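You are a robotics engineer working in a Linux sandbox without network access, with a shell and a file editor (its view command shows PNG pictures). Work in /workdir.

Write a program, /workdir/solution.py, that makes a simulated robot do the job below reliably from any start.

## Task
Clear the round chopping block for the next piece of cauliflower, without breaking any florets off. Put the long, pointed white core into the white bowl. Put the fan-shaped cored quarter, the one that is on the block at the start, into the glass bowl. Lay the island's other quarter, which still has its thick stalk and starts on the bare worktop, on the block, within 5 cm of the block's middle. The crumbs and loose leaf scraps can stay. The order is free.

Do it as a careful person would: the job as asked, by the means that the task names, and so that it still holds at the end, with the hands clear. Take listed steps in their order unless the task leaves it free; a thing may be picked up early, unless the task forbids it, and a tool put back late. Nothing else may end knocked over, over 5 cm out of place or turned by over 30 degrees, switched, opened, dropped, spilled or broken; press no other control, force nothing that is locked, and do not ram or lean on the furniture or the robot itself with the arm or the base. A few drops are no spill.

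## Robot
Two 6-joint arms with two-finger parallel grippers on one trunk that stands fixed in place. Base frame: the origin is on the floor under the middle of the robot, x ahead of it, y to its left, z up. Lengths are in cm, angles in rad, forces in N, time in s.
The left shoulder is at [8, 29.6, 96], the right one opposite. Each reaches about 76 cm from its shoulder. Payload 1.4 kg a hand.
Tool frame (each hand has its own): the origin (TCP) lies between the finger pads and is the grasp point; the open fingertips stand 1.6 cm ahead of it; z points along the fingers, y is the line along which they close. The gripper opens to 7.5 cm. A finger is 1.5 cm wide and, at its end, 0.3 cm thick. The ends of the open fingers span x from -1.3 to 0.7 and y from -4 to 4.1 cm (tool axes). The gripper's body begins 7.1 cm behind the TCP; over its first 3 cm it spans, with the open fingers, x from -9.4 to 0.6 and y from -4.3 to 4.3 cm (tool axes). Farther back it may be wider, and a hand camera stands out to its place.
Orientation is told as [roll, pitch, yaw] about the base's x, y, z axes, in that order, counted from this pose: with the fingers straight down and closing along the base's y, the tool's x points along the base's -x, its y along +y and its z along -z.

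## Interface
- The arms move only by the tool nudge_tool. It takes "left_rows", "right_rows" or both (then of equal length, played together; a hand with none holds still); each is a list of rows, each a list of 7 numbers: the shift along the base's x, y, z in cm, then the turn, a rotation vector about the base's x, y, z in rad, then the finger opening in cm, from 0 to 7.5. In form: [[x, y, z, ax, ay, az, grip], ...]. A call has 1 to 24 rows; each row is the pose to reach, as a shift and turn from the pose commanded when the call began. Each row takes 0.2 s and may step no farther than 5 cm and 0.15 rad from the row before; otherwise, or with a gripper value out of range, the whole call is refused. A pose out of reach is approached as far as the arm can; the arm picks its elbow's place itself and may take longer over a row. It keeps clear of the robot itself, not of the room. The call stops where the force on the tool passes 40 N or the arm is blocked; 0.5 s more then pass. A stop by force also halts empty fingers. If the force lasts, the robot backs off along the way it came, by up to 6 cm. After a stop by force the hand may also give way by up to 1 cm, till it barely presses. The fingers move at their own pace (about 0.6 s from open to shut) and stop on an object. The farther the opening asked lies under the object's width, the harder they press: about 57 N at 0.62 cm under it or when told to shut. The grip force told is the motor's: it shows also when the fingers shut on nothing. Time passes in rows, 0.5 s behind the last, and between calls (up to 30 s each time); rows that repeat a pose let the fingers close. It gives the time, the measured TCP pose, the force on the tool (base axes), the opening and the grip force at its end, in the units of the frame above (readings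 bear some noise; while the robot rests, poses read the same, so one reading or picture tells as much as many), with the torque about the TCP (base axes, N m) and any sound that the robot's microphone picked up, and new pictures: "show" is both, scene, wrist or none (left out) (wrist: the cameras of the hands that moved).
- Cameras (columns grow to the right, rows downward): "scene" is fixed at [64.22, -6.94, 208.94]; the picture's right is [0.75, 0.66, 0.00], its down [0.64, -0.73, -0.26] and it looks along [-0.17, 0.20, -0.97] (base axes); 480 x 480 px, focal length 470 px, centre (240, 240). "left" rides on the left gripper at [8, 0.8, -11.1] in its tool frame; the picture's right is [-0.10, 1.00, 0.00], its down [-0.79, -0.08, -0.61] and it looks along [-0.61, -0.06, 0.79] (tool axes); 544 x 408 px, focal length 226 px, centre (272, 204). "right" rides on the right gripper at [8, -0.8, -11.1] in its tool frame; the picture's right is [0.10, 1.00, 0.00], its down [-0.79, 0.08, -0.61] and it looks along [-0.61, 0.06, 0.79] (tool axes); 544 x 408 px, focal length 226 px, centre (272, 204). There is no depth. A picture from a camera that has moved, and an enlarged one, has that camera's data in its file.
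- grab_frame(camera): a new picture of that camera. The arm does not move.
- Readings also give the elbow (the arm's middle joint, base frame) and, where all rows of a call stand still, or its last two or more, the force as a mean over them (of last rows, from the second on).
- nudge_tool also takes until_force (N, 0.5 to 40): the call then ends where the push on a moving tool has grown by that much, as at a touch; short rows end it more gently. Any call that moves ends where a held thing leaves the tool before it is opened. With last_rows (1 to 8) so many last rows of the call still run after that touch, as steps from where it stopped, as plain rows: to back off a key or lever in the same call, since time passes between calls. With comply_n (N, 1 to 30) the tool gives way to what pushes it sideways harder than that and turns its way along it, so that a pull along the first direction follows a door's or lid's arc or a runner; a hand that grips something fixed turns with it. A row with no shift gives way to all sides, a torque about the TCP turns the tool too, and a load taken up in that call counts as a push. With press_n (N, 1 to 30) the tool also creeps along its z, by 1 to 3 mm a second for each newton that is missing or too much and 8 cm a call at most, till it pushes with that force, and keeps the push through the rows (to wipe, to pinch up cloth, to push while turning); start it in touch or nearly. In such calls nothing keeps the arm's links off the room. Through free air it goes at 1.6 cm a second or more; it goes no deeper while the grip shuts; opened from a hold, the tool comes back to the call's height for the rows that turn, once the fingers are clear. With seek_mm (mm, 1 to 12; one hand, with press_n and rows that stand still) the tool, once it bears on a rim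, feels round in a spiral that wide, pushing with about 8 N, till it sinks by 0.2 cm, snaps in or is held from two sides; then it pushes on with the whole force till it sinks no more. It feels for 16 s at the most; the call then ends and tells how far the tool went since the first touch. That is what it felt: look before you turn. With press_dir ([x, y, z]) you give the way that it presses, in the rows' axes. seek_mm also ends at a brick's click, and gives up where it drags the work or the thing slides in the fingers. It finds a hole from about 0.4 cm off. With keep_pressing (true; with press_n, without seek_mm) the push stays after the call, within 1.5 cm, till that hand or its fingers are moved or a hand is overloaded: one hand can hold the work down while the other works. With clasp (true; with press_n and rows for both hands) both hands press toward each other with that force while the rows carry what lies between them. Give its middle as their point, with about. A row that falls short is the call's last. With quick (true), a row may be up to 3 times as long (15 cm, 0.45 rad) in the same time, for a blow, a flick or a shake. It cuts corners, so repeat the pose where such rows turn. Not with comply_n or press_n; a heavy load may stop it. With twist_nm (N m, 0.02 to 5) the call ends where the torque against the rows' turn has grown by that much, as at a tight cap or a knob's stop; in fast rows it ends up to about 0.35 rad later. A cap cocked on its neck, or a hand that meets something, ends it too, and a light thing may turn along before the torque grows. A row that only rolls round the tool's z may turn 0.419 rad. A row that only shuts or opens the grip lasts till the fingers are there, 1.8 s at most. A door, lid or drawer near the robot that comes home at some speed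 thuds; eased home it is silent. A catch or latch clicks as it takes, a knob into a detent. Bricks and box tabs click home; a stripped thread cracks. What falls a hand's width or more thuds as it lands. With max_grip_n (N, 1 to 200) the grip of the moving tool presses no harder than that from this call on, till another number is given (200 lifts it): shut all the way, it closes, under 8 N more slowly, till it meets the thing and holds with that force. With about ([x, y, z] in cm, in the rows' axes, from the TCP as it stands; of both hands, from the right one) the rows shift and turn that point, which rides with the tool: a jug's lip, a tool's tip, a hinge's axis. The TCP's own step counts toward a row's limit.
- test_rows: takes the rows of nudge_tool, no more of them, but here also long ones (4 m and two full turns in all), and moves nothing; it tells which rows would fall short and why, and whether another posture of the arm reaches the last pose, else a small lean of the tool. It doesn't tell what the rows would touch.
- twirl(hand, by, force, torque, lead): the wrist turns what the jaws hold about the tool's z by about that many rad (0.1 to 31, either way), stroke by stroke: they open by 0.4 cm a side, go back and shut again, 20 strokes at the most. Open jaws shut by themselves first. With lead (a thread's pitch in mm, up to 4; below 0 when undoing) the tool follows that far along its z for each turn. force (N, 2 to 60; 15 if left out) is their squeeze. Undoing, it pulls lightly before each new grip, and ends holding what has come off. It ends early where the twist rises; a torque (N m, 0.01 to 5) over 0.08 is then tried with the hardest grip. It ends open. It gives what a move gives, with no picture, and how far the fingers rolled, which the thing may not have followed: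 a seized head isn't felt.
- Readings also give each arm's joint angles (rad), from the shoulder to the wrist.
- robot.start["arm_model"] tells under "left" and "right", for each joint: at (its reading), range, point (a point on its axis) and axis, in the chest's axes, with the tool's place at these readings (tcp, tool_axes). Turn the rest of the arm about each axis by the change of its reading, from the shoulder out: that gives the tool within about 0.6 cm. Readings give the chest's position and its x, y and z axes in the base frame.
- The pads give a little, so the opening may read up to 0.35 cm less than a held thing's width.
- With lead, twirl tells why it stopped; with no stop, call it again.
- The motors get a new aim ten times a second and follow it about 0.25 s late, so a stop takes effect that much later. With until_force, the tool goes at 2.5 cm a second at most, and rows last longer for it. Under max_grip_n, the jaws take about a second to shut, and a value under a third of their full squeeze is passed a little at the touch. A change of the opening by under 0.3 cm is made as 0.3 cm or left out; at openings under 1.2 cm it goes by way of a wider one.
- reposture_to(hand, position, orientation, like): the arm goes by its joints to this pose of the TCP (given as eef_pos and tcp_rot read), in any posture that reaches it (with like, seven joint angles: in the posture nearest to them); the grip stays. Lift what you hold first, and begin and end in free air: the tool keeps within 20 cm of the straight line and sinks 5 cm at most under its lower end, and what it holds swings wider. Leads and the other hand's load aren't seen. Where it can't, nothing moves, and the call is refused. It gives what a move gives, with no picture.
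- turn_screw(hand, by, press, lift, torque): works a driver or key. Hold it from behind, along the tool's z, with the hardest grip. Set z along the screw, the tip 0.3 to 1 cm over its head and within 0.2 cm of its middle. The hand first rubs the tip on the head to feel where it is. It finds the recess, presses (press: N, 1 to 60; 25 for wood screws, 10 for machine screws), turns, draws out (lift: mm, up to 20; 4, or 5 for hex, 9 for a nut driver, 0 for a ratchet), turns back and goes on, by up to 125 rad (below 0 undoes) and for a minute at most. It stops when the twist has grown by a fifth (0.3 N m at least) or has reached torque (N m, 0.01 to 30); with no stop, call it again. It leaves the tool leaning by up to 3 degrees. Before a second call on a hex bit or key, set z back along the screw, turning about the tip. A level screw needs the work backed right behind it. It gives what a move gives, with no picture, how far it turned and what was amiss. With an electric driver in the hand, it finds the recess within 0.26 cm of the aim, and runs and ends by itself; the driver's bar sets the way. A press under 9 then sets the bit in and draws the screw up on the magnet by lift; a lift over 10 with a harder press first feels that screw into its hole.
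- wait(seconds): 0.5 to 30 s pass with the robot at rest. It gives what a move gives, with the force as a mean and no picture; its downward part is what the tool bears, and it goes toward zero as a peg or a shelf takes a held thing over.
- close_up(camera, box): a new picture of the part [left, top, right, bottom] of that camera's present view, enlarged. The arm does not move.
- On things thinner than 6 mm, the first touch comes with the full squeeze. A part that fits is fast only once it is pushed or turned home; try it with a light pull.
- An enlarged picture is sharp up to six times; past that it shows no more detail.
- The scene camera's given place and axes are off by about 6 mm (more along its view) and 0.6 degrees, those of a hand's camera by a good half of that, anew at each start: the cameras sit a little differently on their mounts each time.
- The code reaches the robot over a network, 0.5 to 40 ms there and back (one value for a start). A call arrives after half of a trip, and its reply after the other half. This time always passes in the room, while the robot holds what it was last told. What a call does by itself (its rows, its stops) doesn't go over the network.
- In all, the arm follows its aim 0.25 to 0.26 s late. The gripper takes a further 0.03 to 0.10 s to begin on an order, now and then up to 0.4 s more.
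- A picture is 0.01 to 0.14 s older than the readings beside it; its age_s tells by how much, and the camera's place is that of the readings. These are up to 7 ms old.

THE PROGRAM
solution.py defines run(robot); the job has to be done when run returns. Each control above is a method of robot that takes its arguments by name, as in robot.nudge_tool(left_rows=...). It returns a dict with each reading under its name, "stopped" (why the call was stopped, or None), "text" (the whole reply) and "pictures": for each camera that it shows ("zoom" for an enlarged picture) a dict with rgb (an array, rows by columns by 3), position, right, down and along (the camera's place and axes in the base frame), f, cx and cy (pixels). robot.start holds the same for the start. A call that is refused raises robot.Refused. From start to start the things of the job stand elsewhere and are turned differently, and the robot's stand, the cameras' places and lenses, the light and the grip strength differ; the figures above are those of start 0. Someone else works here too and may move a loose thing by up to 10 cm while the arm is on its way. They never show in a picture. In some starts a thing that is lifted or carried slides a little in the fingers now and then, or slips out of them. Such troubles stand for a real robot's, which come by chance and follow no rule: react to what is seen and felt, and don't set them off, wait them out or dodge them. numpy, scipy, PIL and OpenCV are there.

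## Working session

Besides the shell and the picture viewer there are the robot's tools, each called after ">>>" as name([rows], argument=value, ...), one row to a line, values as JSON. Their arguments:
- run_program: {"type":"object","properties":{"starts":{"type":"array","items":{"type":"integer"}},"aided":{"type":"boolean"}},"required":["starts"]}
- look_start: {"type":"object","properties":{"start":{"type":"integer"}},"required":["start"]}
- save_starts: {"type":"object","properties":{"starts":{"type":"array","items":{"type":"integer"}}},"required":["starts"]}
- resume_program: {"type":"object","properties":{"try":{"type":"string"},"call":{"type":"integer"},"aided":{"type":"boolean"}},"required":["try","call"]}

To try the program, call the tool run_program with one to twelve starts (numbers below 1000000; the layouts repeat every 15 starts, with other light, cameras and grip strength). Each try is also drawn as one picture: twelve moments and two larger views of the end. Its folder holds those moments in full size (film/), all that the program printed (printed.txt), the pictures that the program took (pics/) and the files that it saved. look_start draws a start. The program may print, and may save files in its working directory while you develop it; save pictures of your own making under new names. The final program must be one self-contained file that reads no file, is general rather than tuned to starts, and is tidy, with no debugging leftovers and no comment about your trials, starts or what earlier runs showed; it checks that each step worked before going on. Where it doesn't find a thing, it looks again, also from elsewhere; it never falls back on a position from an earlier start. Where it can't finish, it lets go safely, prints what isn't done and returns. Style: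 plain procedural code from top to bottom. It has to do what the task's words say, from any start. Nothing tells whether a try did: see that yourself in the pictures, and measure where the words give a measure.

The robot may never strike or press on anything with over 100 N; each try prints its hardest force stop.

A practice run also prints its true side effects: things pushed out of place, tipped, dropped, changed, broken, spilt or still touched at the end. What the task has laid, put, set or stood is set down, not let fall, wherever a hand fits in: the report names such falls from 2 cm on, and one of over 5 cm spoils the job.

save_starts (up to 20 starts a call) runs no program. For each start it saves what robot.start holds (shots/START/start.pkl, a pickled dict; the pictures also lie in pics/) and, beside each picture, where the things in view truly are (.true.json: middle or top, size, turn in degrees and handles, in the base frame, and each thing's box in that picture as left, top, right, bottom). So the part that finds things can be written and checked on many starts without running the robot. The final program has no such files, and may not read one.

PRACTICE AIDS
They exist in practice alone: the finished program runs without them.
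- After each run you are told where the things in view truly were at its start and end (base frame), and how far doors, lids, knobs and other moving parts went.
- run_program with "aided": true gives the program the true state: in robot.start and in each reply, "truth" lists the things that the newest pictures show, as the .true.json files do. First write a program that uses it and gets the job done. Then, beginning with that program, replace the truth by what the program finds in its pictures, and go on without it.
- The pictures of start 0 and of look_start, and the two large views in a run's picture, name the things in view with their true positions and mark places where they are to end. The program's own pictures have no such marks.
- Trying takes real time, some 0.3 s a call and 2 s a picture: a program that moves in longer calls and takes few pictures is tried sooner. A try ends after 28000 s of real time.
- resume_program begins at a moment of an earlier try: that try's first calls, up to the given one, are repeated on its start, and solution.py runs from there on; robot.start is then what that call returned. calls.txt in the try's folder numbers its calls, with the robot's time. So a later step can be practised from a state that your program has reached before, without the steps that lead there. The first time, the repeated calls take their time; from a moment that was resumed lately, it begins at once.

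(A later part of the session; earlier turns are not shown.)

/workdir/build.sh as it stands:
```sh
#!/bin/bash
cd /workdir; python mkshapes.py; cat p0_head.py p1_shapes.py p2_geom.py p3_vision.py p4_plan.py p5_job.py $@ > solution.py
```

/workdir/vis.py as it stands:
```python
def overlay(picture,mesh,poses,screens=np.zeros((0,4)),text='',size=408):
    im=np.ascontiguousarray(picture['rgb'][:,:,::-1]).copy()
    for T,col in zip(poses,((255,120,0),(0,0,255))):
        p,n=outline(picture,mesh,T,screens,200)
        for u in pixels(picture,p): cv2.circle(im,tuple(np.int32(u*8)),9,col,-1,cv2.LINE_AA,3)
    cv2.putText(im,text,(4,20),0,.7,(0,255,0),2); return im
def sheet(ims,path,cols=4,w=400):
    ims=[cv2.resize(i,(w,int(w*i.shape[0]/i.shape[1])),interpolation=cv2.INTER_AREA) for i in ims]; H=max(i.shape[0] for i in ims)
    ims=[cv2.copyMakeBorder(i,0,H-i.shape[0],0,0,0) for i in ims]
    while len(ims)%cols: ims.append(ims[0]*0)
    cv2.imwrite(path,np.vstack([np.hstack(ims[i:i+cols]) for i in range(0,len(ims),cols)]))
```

```bash
cd /workdir && cat p4_plan.py; cat dbg.py; cat lg.sh
```

```text
# ---------------------------------------------------------------- planning

def ground(job, places, widen=0.0):
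    """The height of the worktop, the block or a bowl's inside at these places."""
    height = np.where(np.linalg.norm(places - job.places["block"], axis=-1) < BLOCK_RADIUS, BLOCK_TOP, WORKTOP)
    for bowl in BOWLS:
        radius = np.linalg.norm(places - job.places[bowl], axis=-1) + widen
        height = np.maximum(height, np.interp(radius, BOWL_RADII, BOWL_HEIGHTS, right=WORKTOP))
    return height


def distance_table(radii, heights, foot):
    """Signed distances to a round solid on the worktop, by radius and by height over 80 cm, in mm steps.
    Its top has this profile, and its side narrows down to the radius of its foot."""
    radius, height = np.mgrid[0:50:0.1, 80:140:0.1]
    side = radii[-1] - (radii[-1] - foot) * ((heights[-1] - height) / (heights[-1] - WORKTOP))
    solid = (height < np.interp(radius, radii, heights, right=WORKTOP)) & (radius < side) | (height < WORKTOP)
    return 0.1 * (ndimage.distance_transform_edt(~solid) - ndimage.distance_transform_edt(solid))


def clearance(job, centres, radii, ignore=None):
    """The least gap between the balls and the room, the pieces and the robot's trunk."""
    height = centres[..., 2]
    gaps = np.minimum(np.maximum(job.edge - centres[..., 0], height - WORKTOP), np.maximum(centres[..., 0] - 12, height - 100))
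    for name in job.places.keys() & VESSELS:
        radius = np.linalg.norm(centres[..., :2] - job.places[name], axis=-1)
        cells = np.minimum(10 * radius + 0.5, 499).astype(int), np.clip(10 * height - 799.5, 0, 599).astype(int)
        gaps = np.minimum(gaps, job.tables[name][cells])
    normals = directions(60).T
    for name, placed in job.pieces.items():
        if name != ignore:
            near = np.linalg.norm(centres - placed[:3, 3], axis=-1) < 20
            extents = (apply(placed, job.meshes[name][0]) @ normals).max(0)
            gaps[near] = np.minimum(gaps[near], (centres[near] @ normals - extents).max(-1))
    return (gaps - radii).min(-1)


def arm_clearance(job, hand, joints, opening, ignore=None):
    """The arm's clearance, less a margin that grows with the distance from the fingertips."""
    centres, radii = arm_balls(job, hand, joints, opening)
    fingertips = centres[..., :4, :].mean(-2, keepdims=True)
    margins = np.minimum(0.11 * np.linalg.norm(centres - fingertips, axis=-1) - 0.45, 1.0)
    return clearance(job, centres, radii + margins, ignore)


def shortfall(value, wanted):
    """From 0 where the value is as wanted to 1 where it is 0, and steeply on from there."""
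    lack = np.maximum(1 - value / wanted, 0)
    return lack ** 2 + 10 * np.maximum(lack - 1, 0)


def grasp_distance(first, second):
    """How much two poses differ, a radian counting as 5 cm."""
    return np.linalg.norm(step_between(first, second) * [1, 1, 1, 5, 5, 5], axis=-1)


def tool_pose(position, closing, ahead):
    closing = unit(closing)
    ahead = unit(ahead - closing * (ahead @ closing))
    return pose(position, Rotation.from_matrix(np.column_stack([np.cross(closing, ahead), closing, ahead])).as_rotvec())


def quarter_grasps(job, name):
    """Tool poses in the world that pinch a quarter, with the width that they grip and their cost."""
    for row in np.array(GRASPS[name]):
        tool = job.pieces[name] @ tool_pose(row[:3] / 10, row[3:6], row[6:9])
        for angle in np.linspace(-row[9], row[9], 2 * int(row[9] / 4) + 1):
            yield tool @ pose(turn=(0, np.radians(angle), 0)), row[10] / 10, row[11] + 0.5 * (angle / max(row[9], 15)) ** 2


def core_grasps(job, name):
    """The same for the core: across its thick end, with the lower fingertip down at its support,
    and rather with its tip on the camera's side, so that it can be stood on the bottom of the bowl."""
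    placed = job.pieces[name]
    station, yaw, tilt, side, slant = np.array(list(product(
        (-1.9, -1.3, -0.7), (-0.2, -0.1, 0, 0.1, 0.2), np.arange(-0.6, 0.61, 0.12), (0, np.pi), np.arange(-0.75, 0.76, 0.15)))).T[..., None]
    heading = np.arctan2(placed[1, 1], placed[0, 1])
    tools = (pose(placed[:3, 3] + station * placed[:3, 1], (heading + yaw) * [0, 0, 1]) @ pose(turn=(np.pi + tilt) * [1, 0, 0])
             @ pose(turn=slant * [0, 1, 0]) @ pose(turn=side * [0, 0, 1]) @ pose((0, 0, -1)))
    section = apply(placed, CORE_SECTION + [0, -1.3, 0])
    across = apply(np.linalg.inv(tools), section)[..., 1]
    tools = tools @ pose(np.outer(across.max(1) + across.min(1), [0, 0.5, 0]))
    upward = unit([0, 0, 1] - tools[:, :3, 1] * tools[:, 2:3, 1])
    tips = gripper_balls(3.3)[:4]
    height = (apply(tools, tips[:, :3])[..., 2] - tips[:, 3]).min(1) - section[:, 2].min() - 0.1
    tools[:, :3, 3] -= upward * (height / upward[:, 2])[:, None]
    costs = (station + 1.3) ** 2 + (yaw / 0.15) ** 2 + (tilt / 0.5) ** 4 + slant ** 2 + 3 * (side > 0)
    return zip(tools, np.ptp(across, axis=1), costs[:, 0])


def twisting(name, tools, placed):
    """A cost for the torque with which the piece's weight would turn it between the fingers."""
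    lever = np.cross(placed[..., :3, 3] - tools[..., :3, 3], tools[..., :3, 1])[..., 2]
    return (0.03 if name == "core" else 0.4) * lever ** 2


def grasps_of(job, name):
    """Arrays of the piece's grasps in its own frame, of their widths and of their costs."""
    tools, widths, costs = map(np.array, zip(*(core_grasps if name == "core" else quarter_grasps)(job, name)))
    return np.linalg.inv(job.pieces[name]) @ tools, widths, costs


def pick_costs(job, hand, name, placed, grasps):
    """How awkward it is for the arm to bring the hand to each of these grasps and lift the piece.
    At the core, the fingertips are meant to brush its support."""
    tools = placed @ grasps
    lowest = pose((0, 0, 1.2 * (name == "core"))) @ tools
    joints = joints_for(job, hand, np.array([lowest, backed(tools, 3), backed(tools, 6), pose((0, 0, 2)) @ tools]))
    room, gap = joint_room(joints).min(0), arm_clearance(job, hand, joints, OPENINGS[name], name).min(0)
    stretch = max(np.linalg.norm(placed[:2, 3] - [6, 30 * SIDES[hand]]) - 40, 0)
    costs = 3 * shortfall(room, 0.22) + 3 * shortfall(gap, 0.8) + twisting(name, tools, placed) + 0.02 * stretch
    for failed in job.failed[name]:
        costs += 1.5 * (grasp_distance(grasps, failed) < 2.8)
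    return np.where((room > 0.03) & (gap > 0), costs, np.inf)


def minimise(costs_of, spread, count, rounds):
    """Differential evolution from a cloud of this spread. Returns the best vector and its cost."""
    rng = np.random.default_rng(0)
    crowd = spread * rng.normal(size=(8 * count, len(spread)))
    costs = costs_of(crowd)
    for _ in range(rounds):
        order = np.argsort(costs)[:count]
        crowd, costs = crowd[order], costs[order]
        towards = rng.choice(crowd[:count // 4], count) - crowd
        trials = crowd + rng.uniform(0.2, 0.9, (count, 1)) * (towards + rng.permutation(crowd) - rng.permutation(crowd))
        new_costs = costs_of(trials)
        better = new_costs < costs
        crowd[better], costs[better] = trials[better], new_costs[better]
    return crowd[costs.argmin()], costs.min()


def plan_release(job, hand, name, in_hand, goal, effort=1):
    """The tool pose in which to set the piece down at the goal, and its cost: the piece is to
    touch down low, with room for the hand."""
    corners, lying, target, in_bowl = job.meshes[name][0], job.last_seen[name], job.places[goal], goal in BOWLS
    base = np.array([6, 30 * SIDES[hand]])
    swing = job.swings.get(goal, np.arctan2(*(target - base)[::-1]) - np.arctan2(*(lying[:2, 3] - base)[::-1]))
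    start, floor = nudged(lying, np.r_[target - lying[:2, 3], 0, 0, 0, swing]), ground(job, target)
    tilt_weight = 25 if not in_bowl else 0 if name == "core" else 2

    def set_down(steps):
        placed = nudged(start, steps)
        points, fall = apply(placed, corners), np.maximum(steps[:, 2] - 1, 0)
        rise = (ground(job, points[..., :2], 0.4) - points[..., 2]).max(1) + fall
        placed[:, 2, 3] += rise
        return placed, placed @ np.linalg.inv(in_hand), points[..., 2].min(1) + rise, fall

    def costs_of(steps):
        placed, tools, bottom, fall = set_down(steps)
        on_the_way = [withdrawn(name, tools, way) for way in (0, 3, 6)] + [pose((0, 0, 2)) @ tools]
        joints = joints_for(job, hand, np.array(on_the_way))
        tilt = np.arccos(np.clip(placed[:, 2, :3] @ lying[2, :3], -1, 1))
        return (1.5 * (bottom - floor) + 0.3 * (placed[:, 2, 3] - floor) + 4 * fall + tilt_weight * tilt ** 2
                + twisting(name, tools, placed) + (0.1 if in_bowl else 0.4) * (steps[:, :2] ** 2).sum(1)
                + 4 * shortfall(joint_room(joints).min(0) - 0.03, 0.17)
                + 8 * shortfall(arm_clearance(job, hand, joints[:3], OPENINGS[name], name).min(0), 1.0))

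    spread = [2.5, 2.5, 1, 0.9, 0.9, 0.9] if in_bowl else [0.7, 0.7, 0, 0.15, 0.15, 0.6 * (goal not in job.swings)]
    step, cost = minimise(costs_of, np.array(spread), 80 * effort, 50 if in_bowl else 15)
    return set_down(step[None])[1][0], cost


def plan_transfer(job, name, goal, hands, favoured=None, limit=40):
    """The cheapest way for one of the hands to bring the piece to the goal; None if there is none."""
    grasps, widths, own_costs = grasps_of(job, name)
    if favoured is not None:
        own_costs = own_costs - 1.5 * (grasp_distance(grasps, favoured) < 1.2)
    best = SimpleNamespace(name=None, cost=limit)
    for hand in hands:
        costs = own_costs + pick_costs(job, hand, name, job.pieces[name], grasps)
        for _ in range(20):
            index = costs.argmin()
            if costs[index] > best.cost:
                break
            release, more = plan_release(job, hand, name, np.linalg.inv(grasps[index]), goal)
            if costs[index] + more < best.cost:
                best = SimpleNamespace(name=name, goal=goal, hand=hand, grasp=grasps[index], width=widths[index],
                                       release=release, cost=costs[index] + more, release_cost=more)
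            costs[grasp_distance(grasps, grasps[index]) < 1.5] = np.inf
    return best if best.name else None


def plan_relay(job, name, limit):
    """A move by the hand that is far from the goal to a bare place on the block, from which the
    near hand can take the piece on; None unless both moves together cost less than the limit."""
    lay, corners = job.pieces[name], job.meshes[name][0]
    near, far = sorted(SIDES, key=lambda hand: -SIDES[hand] * job.places[GOALS[name]][1])
    grasps, _, own_costs = grasps_of(job, name)
    far_costs = own_costs + pick_costs(job, far, name, lay, grasps)
    if far_costs.min() > limit:
        return None
    giving, taking = np.argsort(far_costs)[:300:2], np.argsort(own_costs)[:1500][::1 + len(grasps) // 1000]
    rng, rise = np.random.default_rng(0), BLOCK_TOP - apply(lay, corners)[:, 2].min()
    best, least = np.r_[job.places["block"], 0], limit
    for breadth, count in (([12, 12, 0.8], 500), ([1, 1, 0.15], 80)):
        x, y, swing = (best + breadth * rng.normal(size=(40 * count, 3))).T
        poses = nudged(lay, np.column_stack(np.broadcast_arrays(x - lay[0, 3], y - lay[1, 3], rise, 0, 0, swing)))
        room = job.clutter.query(apply(poses, corners[::3])[..., :2])[0].min(1)
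        for index in np.flatnonzero((room > 1) & (ground(job, poses[:, :2, 3]) == BLOCK_TOP))[:count]:
            cost = (8 * shortfall(room[index], 3.5)
                    + (far_costs[giving] + pick_costs(job, far, name, poses[index], grasps[giving])).min()
                    + (own_costs[taking] + pick_costs(job, near, name, poses[index], grasps[taking])).min())
            if cost < least:
                best, least = np.array([x[index], y[index], swing[index]]), cost
    job.places["relay"], job.swings["relay"] = best[:2], best[2]
    plan = plan_transfer(job, name, "relay", [far], limit=limit) if least < limit else None
    if plan is None:
        return None
    job.pieces[name] = job.last_seen[name] = plan.release @ np.linalg.inv(plan.grasp)
    onward = plan_transfer(job, name, GOALS[name], [near], limit=limit - plan.cost)
    job.pieces[name] = job.last_seen[name] = lay
    return plan if onward else None


def plan_push(job, name, limit):
    """For a piece that is hard to get at: the turn that frees it, and a level line along which shut
    fingers push at one of its ends to turn it so. None unless that and the pick cost less than the limit."""
    lay, (grasps, _, own_costs) = job.pieces[name], grasps_of(job, name)
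    turns = np.arange(-1.5, 1.6, 0.2)
    turn_costs = [min((own_costs + pick_costs(job, hand, name, turned, grasps)).min() for hand in SIDES)
                  for turned in nudged(lay, np.outer(turns, np.eye(6)[5]))] + 2 * np.abs(turns)
    turn = turns[turn_costs.argmin()]
    heading, pitch, roll = np.mgrid[-1.6:1.7:0.2, 0.4:1.3:0.15, -1.2:1.3:0.4].reshape(3, -1, 1)
    frames = pose(lay[:3, 3], heading * [0, 0, 1])
    corners = apply(np.linalg.inv(frames) @ lay, job.meshes[name][0])
    lever = -np.sign(turn) * 0.65 * (-np.sign(turn) * corners[..., 1]).max(1)
    front = np.where(np.abs(corners[..., 1] - lever[:, None]) < 1.5, corners[..., 0], 0).min(1)
    tools = frames @ pose(np.c_[front - 0.5, lever, 0.5 + 0 * lever], (np.pi / 2 + pitch) * [0, 1, 0])
    tools = tools @ pose((0, 0, -1.6), roll * [0, 0, 1])
    line = np.array([pose(way * frames[:, :3, 0]) @ tools for way in (-3, 0, PUSH_LENGTH)])
    best = SimpleNamespace(name=None, cost=limit)
    for hand in SIDES:
        joints = joints_for(job, hand, line)
        gaps = np.minimum(arm_clearance(job, hand, joints, 0, name).min(0), arm_clearance(job, hand, joints[0], 0))
        costs = 3 * shortfall(joint_room(joints).min(0), 0.3) + 6 * shortfall(gaps, 2) - 0.3 * np.abs(lever)
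        costs = np.where(gaps > 0.3, costs + turn_costs.min() + 4, np.inf)
        index = costs.argmin()
        if costs[index] < best.cost:
            best = SimpleNamespace(name=name, goal=None, hand=hand, grasp=np.linalg.inv(lay) @ tools[index],
                                   way=frames[index, :3, 0], turn=turn, cost=costs[index])
    return best if best.name else None


def raised(job, hand, tool, rise):
    """Joints for the tool this much higher, tipped up and drawn in as far as the arm needs for it."""
    outward = unit((tool[:3, 3] - [6, 30 * SIDES[hand], 0]) * [1, 1, 0])
    tips, pulls = np.mgrid[0:1.3:0.04, 0:8:1.0].reshape(2, -1, 1)
    steps = np.hstack([[0, 0, rise] - pulls * outward, tips * np.cross(outward, [0, 0, 1])])
    joints = joints_for(job, hand, nudged(tool, steps))
    wanted = np.clip(joint_room(joints_for(job, hand, tool)), 0.02 + 0.01 * rise, 0.15)
    return joints[np.argmin(tips[:, 0] + 0.15 * pulls[:, 0] + 100 * np.maximum(wanted - joint_room(joints), 0))]


def plan_path(job, hand, goal, carried=None):
    """Joint corners of the lowest clear way to the goal's joints: up, across and down."""
    start = read_joints(job, hand)
    ends = true_pose(job, hand, np.array([start, goal]))
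    best, best_lack = None, np.inf
    for height in np.arange(ends[:, 2, 3].min(), 128, 1.5):
        rises = np.maximum(height - ends[:, 2, 3], 0)
        corners = np.array([start, raised(job, hand, ends[0], rises[0]), raised(job, hand, ends[1], rises[1]), goal])
        joints = np.linspace(corners[:-1], corners[1:], 16, axis=1)
        gaps = arm_clearance(job, hand, joints, job.opening[hand], carried)
        if carried:
            points = apply(true_pose(job, hand, joints) @ job.in_hand, job.meshes[carried][0])
            gaps = np.minimum(gaps, clearance(job, points, 0, carried))
        wanted = np.array([min(gaps[0, 0], 2) - 0.3, 2.2, min(gaps[2, -1], 2) - 0.3])
        lack = np.maximum(wanted - gaps.min(1), 0).sum()
        if lack < best_lack - 0.05:
            best, best_lack = corners, lack
        if lack == 0:
            break
    return best


# DEBUG
import pickle
exec(open('/workdir/vis.py').read())
np.set_printoptions(suppress=True, linewidth=200)
D = SimpleNamespace(ims=[], log=[], views=[], job=None, truth=[], calls=0)
TN = {'cored quarter': 'cored cauliflower quarter', 'core': 'cauliflower core', 'stalk quarter': 'cauliflower quarter'}
def say(*a): D.log.append(' '.join(str(x) for x in a)); open('log.txt', 'a').write(D.log[-1] + '\n')
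def wrap(name, after):
    old = globals()[name]
    def new(*a, **k):
        r = old(*a, **k); after(r, *a, **k); return r
    globals()[name] = new
def truth(job, name):
    for t in D.truth:
        if t['name'] == TN.get(name, name) and 'centre' in t: return f"T{t['centre']} y{t['yaw']:.0f} t{t['tilt']}"
    return ''
def ncall(): return D.calls
D.last = None; D.nfit = 0
def a_fit(r, picture, image, mesh, expected, prior, screens):
    if D.last is None or D.last[0] is not picture: D.last = None; D.nfit = 0
    D.nfit += 1
    if D.last is None or r[2] > D.last[3][2] + 0.04: D.last = (picture, mesh, expected, r, screens, prior)
wrap('fit', a_fit)
def a_update(r, job, picture, image, mesh, *a):
    p, m, e, (T, cov, share), sc, prior = D.last
    D.ims.append(overlay(p, m, [e, T], sc, f'{len(D.ims)} {share:.2f}')); D.share = share; D.step = step_between(e, T)
    D.views.append(dict(picture=p, n=len(m[0]), expected=e, placed=T, share=share, screens=sc, prior=prior, truth=D.truth, state=job.state.copy(), q={h: read_joints(job, h) for h in SIDES}))
    if len(m[0]) < 20: say(' fingers', f'{share:.2f}', job.state[12:18].round(2))
wrap('update', a_update)
def a_look(r, job, hand, name, held=False):
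    rel = job.in_hand if held else np.linalg.inv(true_pose(job, hand)) @ job.pieces[name]
    miss = (np.linalg.inv(D.plan.grasp) @ np.linalg.inv(rel)) if D.plan else np.eye(4)
    say(f' look#{len(D.ims)-1} c{D.calls} {D.share:.2f}/{D.nfit} step', D.step[:3].round(1), f'{np.degrees(np.linalg.norm(D.step[3:])):.0f}d miss', miss[:3, 3].round(2), np.degrees(step_between(np.eye(4), miss)[3:]).round(), 'dq', np.degrees(job.state[JOINTS[hand]]).round(1), f"w{job.reading[hand+'_width']}", 'lag', job.lag[hand].round(1), truth(job, name))
wrap('look', a_look)
def a_plan(p, job, name, *a, **k):
    if k: return
    if p is None: return say('plan None', name)
    D.plan = p; G = job.pieces[name] @ p.grasp; P = p.release @ np.linalg.inv(p.grasp)
    say(f"plan {name} {p.hand} {p.cost:.1f}/{p.release_cost:.1f} g{(p.grasp[:3,3]*10).round().astype(int)} z{G[:3,2].round(2)} y{G[:3,1].round(2)} rel z {P[2,3]:.1f} tilt {np.degrees(np.arccos(np.clip(P[2,2],-1,1))):.0f}")
wrap('plan_transfer', a_plan)
wrap('plan_relay', lambda p, job, name, lim: say('plan relay', p and (p.hand, round(p.cost, 1), job.places['relay'].round(1), job.swings['relay'])))
wrap('plan_push', lambda p, job, name, lim: (p and setattr(D, 'plan', p), say('plan push', p and (p.hand, round(p.cost, 1), round(p.turn, 1), p.way.round(2), (job.pieces[name] @ p.grasp)[:3].T.round(2).tolist()))))
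def a_send(r, job, hand, tools, **k):
    if not r: say(f' STOP c{D.calls}', job.reading['stopped'], job.reading[hand + '_contact_force'])
wrap('send', a_send)
wrap('set_opening', lambda r, job, hand, o, **k: say(f" grip {o} c{D.calls} w{job.reading[hand+'_width']} F{job.reading[hand+'_grip_force']} dz {true_pose(job, hand)[2, 3] - D.z if o else 0:.1f}"))
wrap('travel', lambda r, job, hand, q, *a: None if r else say(f' travel failed c{D.calls} err {error_to(job, hand, q):.1f}', read_joints(job, hand).round(2), q.round(2)))
def a_match(r, job, picture, name, spot, turns, ts):
    D.ims.append(overlay(picture, job.meshes[name], [np.linalg.inv(camera_pose(picture)) @ r[0]], text=f'{len(D.ims)} {name[:5]} {r[2]:.2f}'))
    say(f' match#{len(D.ims)-1} {name} {len(turns)} {r[2]:.2f}', r[0][:3, 3].round(1), f'tilt {np.degrees(np.arccos(np.clip(r[0][2,2],-1,1))):.0f}', truth(job, name))
wrap('match_piece', a_match)
D.circ = []
wrap('find_circle', lambda r, p, name, *a: D.circ.append(f'{name[:5]} {r[0].round(1)} {r[1]:.1f}'))
def a_ves(r, job, p, *a): say(f' vessels c{D.calls}', p['camera'], *D.circ); D.circ.clear()
wrap('find_vessels', a_ves)
wrap('survey', lambda r, job: say(f'survey c{D.calls}', list(job.pieces), job.stowed))
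def a_lower(r, job, plan, release):
    P = true_pose(job, plan.hand); say(f' lowered c{D.calls} off', (P - release)[:3, 3].round(1), 'com', (P @ job.in_hand)[:3, 3].round(1), 'F', job.reading[plan.hand + '_contact_force']); probe(job, plan); D.z = P[2, 3]
wrap('lower', a_lower)
HUB = {'cored quarter': [-1.1, 0.8, 2.5], 'core': [-0.3, 1.7, 1.3], 'stalk quarter': [-0.1, -0.2, 3.6]}
def probe(job, plan):
    if not D.aided: return
    job.robot.grab_frame(camera=plan.hand)
    e = apply(true_pose(job, plan.hand) @ job.in_hand, np.array([HUB[plan.name]]))[0] - np.r_[job.places['block'] - D.block, 0]
    say('  est', e.round(1), truth(job, plan.name))
wrap('touch_down', lambda r, job, hand, d: say(f' touched c{D.calls} lag {r:.1f} over plan', (true_pose(job, hand) - job.pieces[D.plan.name] @ D.plan.grasp)[:3, 3].round(2), 'F', job.reading[hand + '_contact_force']) if D.plan.name in job.pieces else None)
wrap('let_go', lambda r, job, plan: None)
wrap('pick', lambda r, job, *a: say(f'pick c{D.calls}', bool(r)))
wrap('place', lambda r, job, plan, *a: say(f'placed c{D.calls}', job.pieces.get(plan.name, np.eye(4))[:3, 3].round(1)))
class Counter:
    def __init__(s, r): s.r = r; s.start = r.start; s.Refused = r.Refused
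    def __getattr__(s, k):
        f = getattr(s.r, k)
        def g(*a, **kw):
            D.calls += 1; r = f(*a, **kw)
            if r.get('pictures'): D.truth = r.get('truth', [])
            return r
        return g
_run = run
def run(robot):
    D.calls = 0; D.plan = None; D.z = 0; D.aided = 'truth' in robot.start
    if robot.start['time'] > 1:
        robot.start['pictures'] = {h: robot.grab_frame(camera=h)['pictures'][h] for h in SIDES}; robot.start['truth'] = robot.grab_frame(camera='scene').get('truth', [])
        wrap('start_job', lambda job, r: job.handled.update(GOALS))
    if D.aided: D.block = np.array([t['top'][:2] for t in robot.start['truth'] if t['name'] == 'chopping block'][0])
    try: _run(Counter(robot))
    finally:
        say('calls', D.calls)
        for i in range(0, len(D.ims), 20): sheet(D.ims[i:i + 20], f'fits{i // 20}.png', 5, 320)
        pickle.dump(D.views, open('views.pkl', 'wb'))
#!/bin/bash
# short log: lg.sh run-glob [all]
for d in /workdir/runs/$1*; do echo "== $d"; if [ -n "$2" ]; then grep -v -E "$2" $d/log.txt; else grep -E "^plan|^pick.*False|STOP|failed|lowered|est|grip 0|^calls|^ look#[0-9]* c[0-9]* 0\.[0-7]" $d/log.txt | awk '/^plan/{p=$0;next} {if(p)print p;p="";print}'; fi | sed -E 's/ dq \[[^]]*\]//; s/ +/ /g' | cut -c1-150; done
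```

```bash
cd /workdir && ./build.sh && python -c "import solution" && grep -c "" solution.py && grep -n "open(\|pickle\|truth" solution.py
```

```text
1316
```

>>> run_program(starts=[158,159])

```text
start 158: the program ran to its end; ended at 206 s after 139 calls; force stops 0; side effects: none; picture: runs/030_start158/film.png
truly, at the start (base frame, cm): cauliflower core middle [56.2, 44.8, 102.0], turned 90.0 degrees; white bowl middle [70.0, 8.0, 95.9], turned 90.0 degrees; cored cauliflower quarter middle [55.4, 26.8, 105.4], turned 90.0 degrees; glass bowl middle [43.7, -7.5, 96.1], turned 121.0 degrees; cauliflower quarter middle [40.0, 18.9, 98.4], turned -90.0 degrees; chopping block top [60.0, 40.0, 99.2], turned 90.0 degrees; small leaf scrap middle [49.2, 37.6, 99.5], turned 90.0 degrees; cauliflower floret middle [39.6, 24.4, 95.1], turned -90.0 degrees; green leaf scrap middle [48.8, 32.9, 99.7], turned 90.0 degrees; cauliflower floret middle [37.3, 21.0, 94.0], turned -90.0 degrees; cauliflower floret middle [42.3, 21.4, 93.9], turned -90.0 degrees; cauliflower floret middle [37.2, 17.4, 94.4], turned -90.0 degrees; cauliflower floret middle [52.5, 28.6, 104.6], turned 90.0 degrees; cauliflower floret middle [37.8, 16.0, 96.5], turned -90.0 degrees; cauliflower floret middle [42.8, 17.6, 94.2], turned -90.0 degrees; cauliflower floret middle [53.5, 27.0, 102.0], turned 90.0 degrees
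truly, at the end (base frame, cm): cauliflower core middle [67.3, 8.2, 93.3], turned 85.0 degrees; white bowl middle [70.0, 8.0, 95.9], turned 90.0 degrees; cored cauliflower quarter middle [42.0, -6.7, 98.4], turned 66.0 degrees; glass bowl middle [43.7, -7.5, 96.1], turned 121.0 degrees; cauliflower quarter middle [60.2, 39.9, 106.2], turned -96.0 degrees; chopping block top [60.0, 40.0, 99.2], turned 90.0 degrees; small leaf scrap middle [49.2, 37.6, 99.5], turned 90.0 degrees; green leaf scrap middle [48.8, 32.9, 99.7], turned 90.0 degrees; cauliflower floret middle [57.3, 38.7, 102.2], turned -96.0 degrees; cauliflower floret middle [57.7, 37.3, 104.3], turned -96.0 degrees; cauliflower crumb middle [56.2, 51.4, 99.3], turned 90.0 degrees; cauliflower floret middle [57.7, 42.3, 101.8], turned -96.0 degrees; pale leaf rib middle [56.8, 34.3, 99.8], turned 90.0 degrees; cauliflower crumb middle [58.4, 37.1, 99.4], turned 90.0 degrees; cauliflower floret middle [60.4, 45.4, 102.9], turned -96.0 degrees; cauliflower floret middle [62.6, 37.1, 104.2], turned -96.0 degrees
truly, parts that move: west island top drawer slides from 0 (shut) to 420 (open) mm: 0 at the start, 0 to 0 on the way, 0 at the end

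start 159: the program ran to its end; ended at 211 s after 146 calls; force stops 0; side effects: none; picture: runs/030_start159/film.png
truly, at the start (base frame, cm): cauliflower core middle [56.2, 44.8, 102.0], turned 90.0 degrees; white bowl middle [70.0, 8.0, 95.9], turned 90.0 degrees; cored cauliflower quarter middle [55.4, 26.8, 105.4], turned 90.0 degrees; glass bowl middle [46.0, -7.2, 96.1], turned -83.0 degrees; cauliflower quarter middle [40.0, 18.9, 98.4], turned -90.0 degrees; chopping block top [60.0, 40.0, 99.2], turned 90.0 degrees; small leaf scrap middle [49.2, 37.6, 99.5], turned 90.0 degrees; cauliflower floret middle [39.6, 24.4, 95.1], turned -90.0 degrees; green leaf scrap middle [48.8, 32.9, 99.7], turned 90.0 degrees; cauliflower floret middle [37.3, 21.0, 94.0], turned -90.0 degrees; cauliflower floret middle [42.3, 21.4, 93.9], turned -90.0 degrees; cauliflower floret middle [37.2, 17.4, 94.4], turned -90.0 degrees; cauliflower floret middle [52.5, 28.6, 104.6], turned 90.0 degrees; cauliflower floret middle [37.8, 16.0, 96.5], turned -90.0 degrees; cauliflower floret middle [42.8, 17.6, 94.2], turned -90.0 degrees; cauliflower floret middle [53.5, 27.0, 102.0], turned 90.0 degrees
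truly, at the end (base frame, cm): cauliflower core middle [70.0, 6.1, 95.0], turned 42.0 degrees; white bowl middle [70.0, 8.0, 95.9], turned 90.0 degrees; cored cauliflower quarter middle [45.6, -5.1, 98.8], turned 42.0 degrees; glass bowl middle [46.0, -7.2, 96.1], turned -83.0 degrees; cauliflower quarter middle [59.6, 40.5, 106.3], turned -60.0 degrees; chopping block top [60.0, 40.0, 99.2], turned 90.0 degrees; small leaf scrap middle [49.2, 37.6, 99.5], turned 90.0 degrees; green leaf scrap middle [48.8, 32.9, 99.7], turned 90.0 degrees; cauliflower floret middle [56.7, 44.9, 102.7], turned -60.0 degrees; cauliflower floret middle [56.4, 40.8, 101.7], turned -60.0 degrees; cauliflower crumb middle [56.2, 51.4, 99.3], turned 90.0 degrees; cauliflower floret middle [58.1, 37.7, 102.4], turned -60.0 degrees; cauliflower floret middle [59.2, 36.8, 104.5], turned -60.0 degrees; pale leaf rib middle [56.8, 34.3, 99.8], turned 90.0 degrees; cauliflower crumb middle [58.4, 37.1, 99.4], turned 90.0 degrees; cauliflower floret middle [60.6, 43.6, 101.7], turned -60.0 degrees
truly, parts that move: west island top drawer slides from 0 (shut) to 420 (open) mm: 0 at the start, 0 to 0 on the way, 0 at the end
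```

View /workdir/runs/030_start159/film.png

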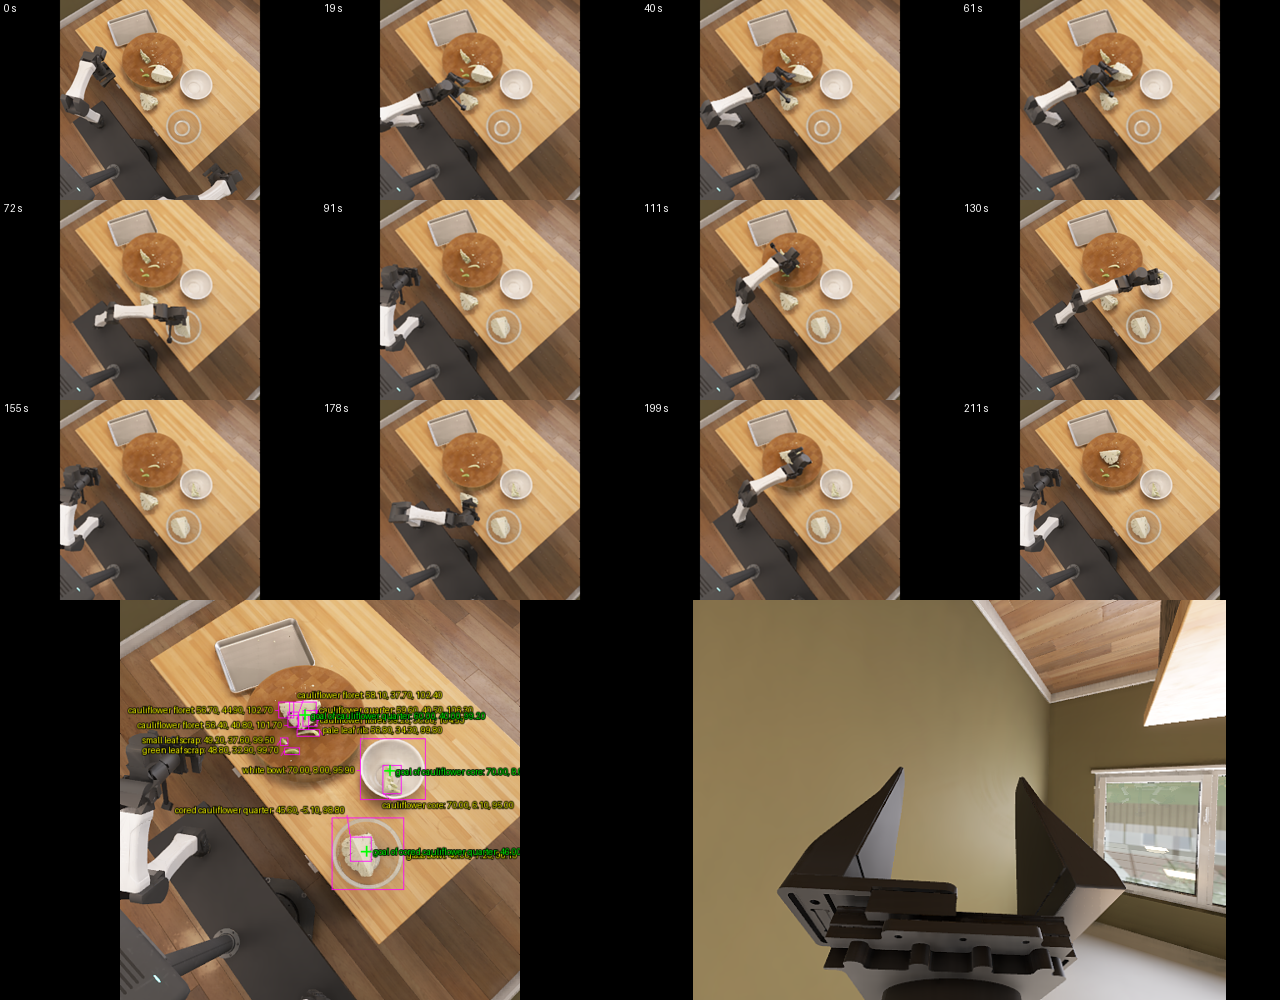

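```bash
cd /workdir && cp solution.py tmp/solution_030.py && cat runs/030_start15*/printed.txt; cat t45.py; python t45.py 2>&1 | tail -40
```

```text
import glob,re
for f in sorted(glob.glob('runs/01[79]*/log.txt')+glob.glob('runs/02*/log.txt')):
    L=open(f).read().split('\n'); cur=None
    for l in L:
        if l.startswith('plan'):
            m=re.match(r'plan stalk quarter (\w).*g\[(.*?)\] z\[(.*?)\]',l); cur=None
            if m: cur=f"{f[5:-8].replace('_start','/')} {m[1]} g{m[2].split()[1]} zy{float(m[3].split()[1]):5.2f} "; o=[]
        elif cur and l.startswith(' look'):
            m=re.search(r'c\d+ (\S+)/.*miss \[(.*?)\].*T\[(.*?)\] y(\S+) t(\d+)',l)
            if m:
                v=[float(x) for x in m[2].split()]
                if v[2]>-4.5: o.append(f'{v[1]:5.2f}@{-v[2]:.1f}:{int(m[4])+90}/{m[5]}')
        elif cur and l.startswith((' grip 0','pick')): print(cur,' '.join(o[:7]),l.split()[3] if 'grip' in l else 'FAIL'); cur=None
017/5 r g-25 zy 0.32   0.02@3.4:0/0  0.00@1.8:0/0 -0.06@-0.1:0/0 w7.09
017/6 l g-23 zy-0.16  -0.07@3.3:0/0  0.09@1.6:0/0  0.10@-0.1:0/0 w0.0
017/6 l g-23 zy-0.11   0.07@3.3:3/0 -0.11@1.5:3/0 -0.06@-0.2:3/0 w2.92
017/6 l g-31 zy-0.56   0.35@3.4:3/0  0.14@3.5:3/0 -0.11@2.3:9/0  0.12@1.8:9/0  0.01@-0.1:9/0 w2.66
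017/6 l g-23 zy-0.06  -0.16@3.4:7/0  0.14@1.6:7/0 -0.05@-0.1:7/0 w3.17
017/6 l g-31 zy-0.51  -0.10@3.4:7/0  0.09@1.8:7/0 -0.01@0.0:7/0 w2.48
017/6 l g-23 zy-0.06  -0.02@3.3:7/0 -0.06@1.6:7/0  0.01@0.1:7/0 w0.0
017/6 l g-31 zy-0.63   0.33@3.4:-2/0  0.04@3.5:-2/0 -0.33@2.0:-2/5 -0.23@1.9:-2/6  0.47@1.2:-2/0  0.03@-0.1:-2/0 w2.59
017/6 l g-23 zy-0.20  -0.21@3.4:-3/0 -0.06@3.5:-3/0  0.11@1.7:-3/0 -0.03@-0.0:-3/0 w2.88
017/6 l g-31 zy-0.64   0.14@3.3:-3/0 -0.02@1.8:-3/0  0.09@-0.1:-3/0 w2.45
017/6 l g-23 zy-0.21   0.07@3.4:-3/0  0.06@1.7:-3/0 -0.09@0.0:-3/0 w2.84
017/6 l g-31 zy-0.63   0.36@3.4:-3/0 -0.26@3.5:-3/0  0.09@3.5:-3/0  0.19@1.6:-3/0 -0.06@-0.1:-3/0 w2.45
017/6 l g-23 zy-0.21  -0.01@3.3:-3/0  0.02@1.7:-3/0  0.04@-0.2:-3/0 w3.02
019/18 l g-28 zy-0.15   0.11@3.4:0/0 -0.04@1.6:0/0  0.02@0.2:0/0 w6.91
019/21 l g-25 zy-0.06  -0.07@3.6:0/0  0.24@2.3:0/0 -0.17@1.6:1/0 -0.04@-0.0:1/0 w6.73
019/29 l g-25 zy 0.06   0.34@3.8:1/0 -0.30@3.2:1/0  0.06@3.4:1/0 -0.27@2.6:1/6 -0.17@2.3:2/15  0.40@1.4:2/10  0.23@-0.9:7/0 w7.16
019/34 l g-25 zy-0.05   0.06@3.5:0/0  0.15@1.6:0/0  0.03@0.1:0/0 w7.0
020/20 r g-25 zy 0.15  -0.12@3.5:0/0 -0.07@1.8:0/0 -0.12@0.1:0/0 w7.06
020/30 l g-25 zy 0.18  -0.11@3.5:0/0  0.09@1.6:1/0  0.12@-0.0:2/0 w7.06
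020/36 l g-25 zy-0.06   0.10@3.5:1/0  0.23@1.6:1/0 -0.14@1.7:1/0  0.11@0.1:1/0 w6.9
020/44 l g-25 zy 0.06   0.03@3.6:0/0  0.35@2.1:4/0 -0.12@1.2:6/7  0.00@1.2:1/6  0.05@1.6:0/14  0.10@1.6:0/14 FAIL
020/44 r g-25 zy 0.19   0.02@3.5:0/0 -0.04@1.8:0/0  0.17@-0.0:0/0 w7.07
021/45 l g-24 zy 0.18  -0.01@3.5:0/0 -0.02@1.6:1/0 -0.01@-0.1:1/0 w7.06
021/48 l g-27 zy-0.17   0.24@4.0:0/0 -0.08@3.5:0/0  0.02@1.8:0/0 -0.09@-0.1:0/0 w6.24
021/49 l g-24 zy-0.07   0.38@3.4:0/0 -0.01@3.4:3/0  0.07@3.4:3/0 -0.31@2.8:3/8  0.21@3.2:3/2 -0.06@3.2:2/0  0.05@2.1:6/0 w6.95
021/50 r g-24 zy 0.17  -0.23@3.5:0/0 -0.08@3.5:0/0  0.02@1.8:0/0  0.07@-0.1:1/0 w7.0
021/51 l g-24 zy-0.06  -0.01@3.5:0/0 -0.02@1.6:1/0 -0.02@0.0:4/0 w6.94
021/55 l g-24 zy-0.04   0.21@3.3:0/0  0.09@3.4:1/0 -0.16@2.8:-1/9  0.24@2.4:-3/0 -0.10@3.5:-4/0 -0.32@2.9:-6/10  0.05@3.2:-7/1 w6.65
021/56 l g-24 zy 0.18   0.10@3.4:0/0 -0.00@1.7:0/0  0.00@-0.1:0/0 w7.07
021/59 l g-24 zy 0.07  -0.25@3.6:6/0  4.02@4.1:9/9  4.10@4.1:9/9  4.13@4.1:9/9  4.38@4.0:9/9  1.84@2.4:41/13 FAIL
021/59 r g-24 zy 0.37   0.13@3.4:26/0 -0.10@2.6:26/9 -0.35@3.4:26/0 -0.01@3.5:24/0 -0.24@1.7:26/0  0.08@1.1:26/1  0.16@1.7:19/0 w7.04
024/66 l g-24 zy-0.06   0.11@3.3:0/0 -0.08@1.8:0/0  0.17@-0.1:0/0 w6.9
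024/74 r g-24 zy 0.05   0.07@3.5:0/0 -0.04@1.8:0/0 -0.03@-0.2:1/0 w6.76
024/81 l g-24 zy-0.05  -0.01@3.5:0/0  0.15@1.6:9/1 -0.01@3.9:4/0  0.08@3.5:6/0  0.02@1.8:7/0 -0.12@0.1:7/0 w6.94
024/89 r g-24 zy 0.06  -0.05@3.6:0/0  0.08@1.7:0/0  0.06@0.1:0/0 w7.06
025/104 r g-24 zy 0.04  -0.00@3.5:0/0 -0.14@1.6:1/1 -0.12@0.0:3/0 w7.05
025/119 r g-24 zy 0.06  -0.05@3.5:0/0 -0.06@1.6:0/0 -0.06@0.1:0/0 w6.96
026/134 l g-24 zy 0.07  -0.12@3.6:0/0  0.19@2.3:16/0  7.15@2.7:17/0  7.97@3.3:17/0  7.96@3.3:17/0 FAIL
026/149 r g-24 zy 0.00   0.26@3.6:0/0 -0.07@3.5:0/0 -0.22@1.7:0/0 -0.02@1.6:0/0 -0.00@-0.1:1/0 w6.96
029/134 r g-24 zy 0.00   0.01@3.5:2/0  0.05@1.7:5/0  0.06@0.1:10/0 w6.88
```

```bash
cd /workdir && ./build.sh dbg.py
```

```text
(no output)
```

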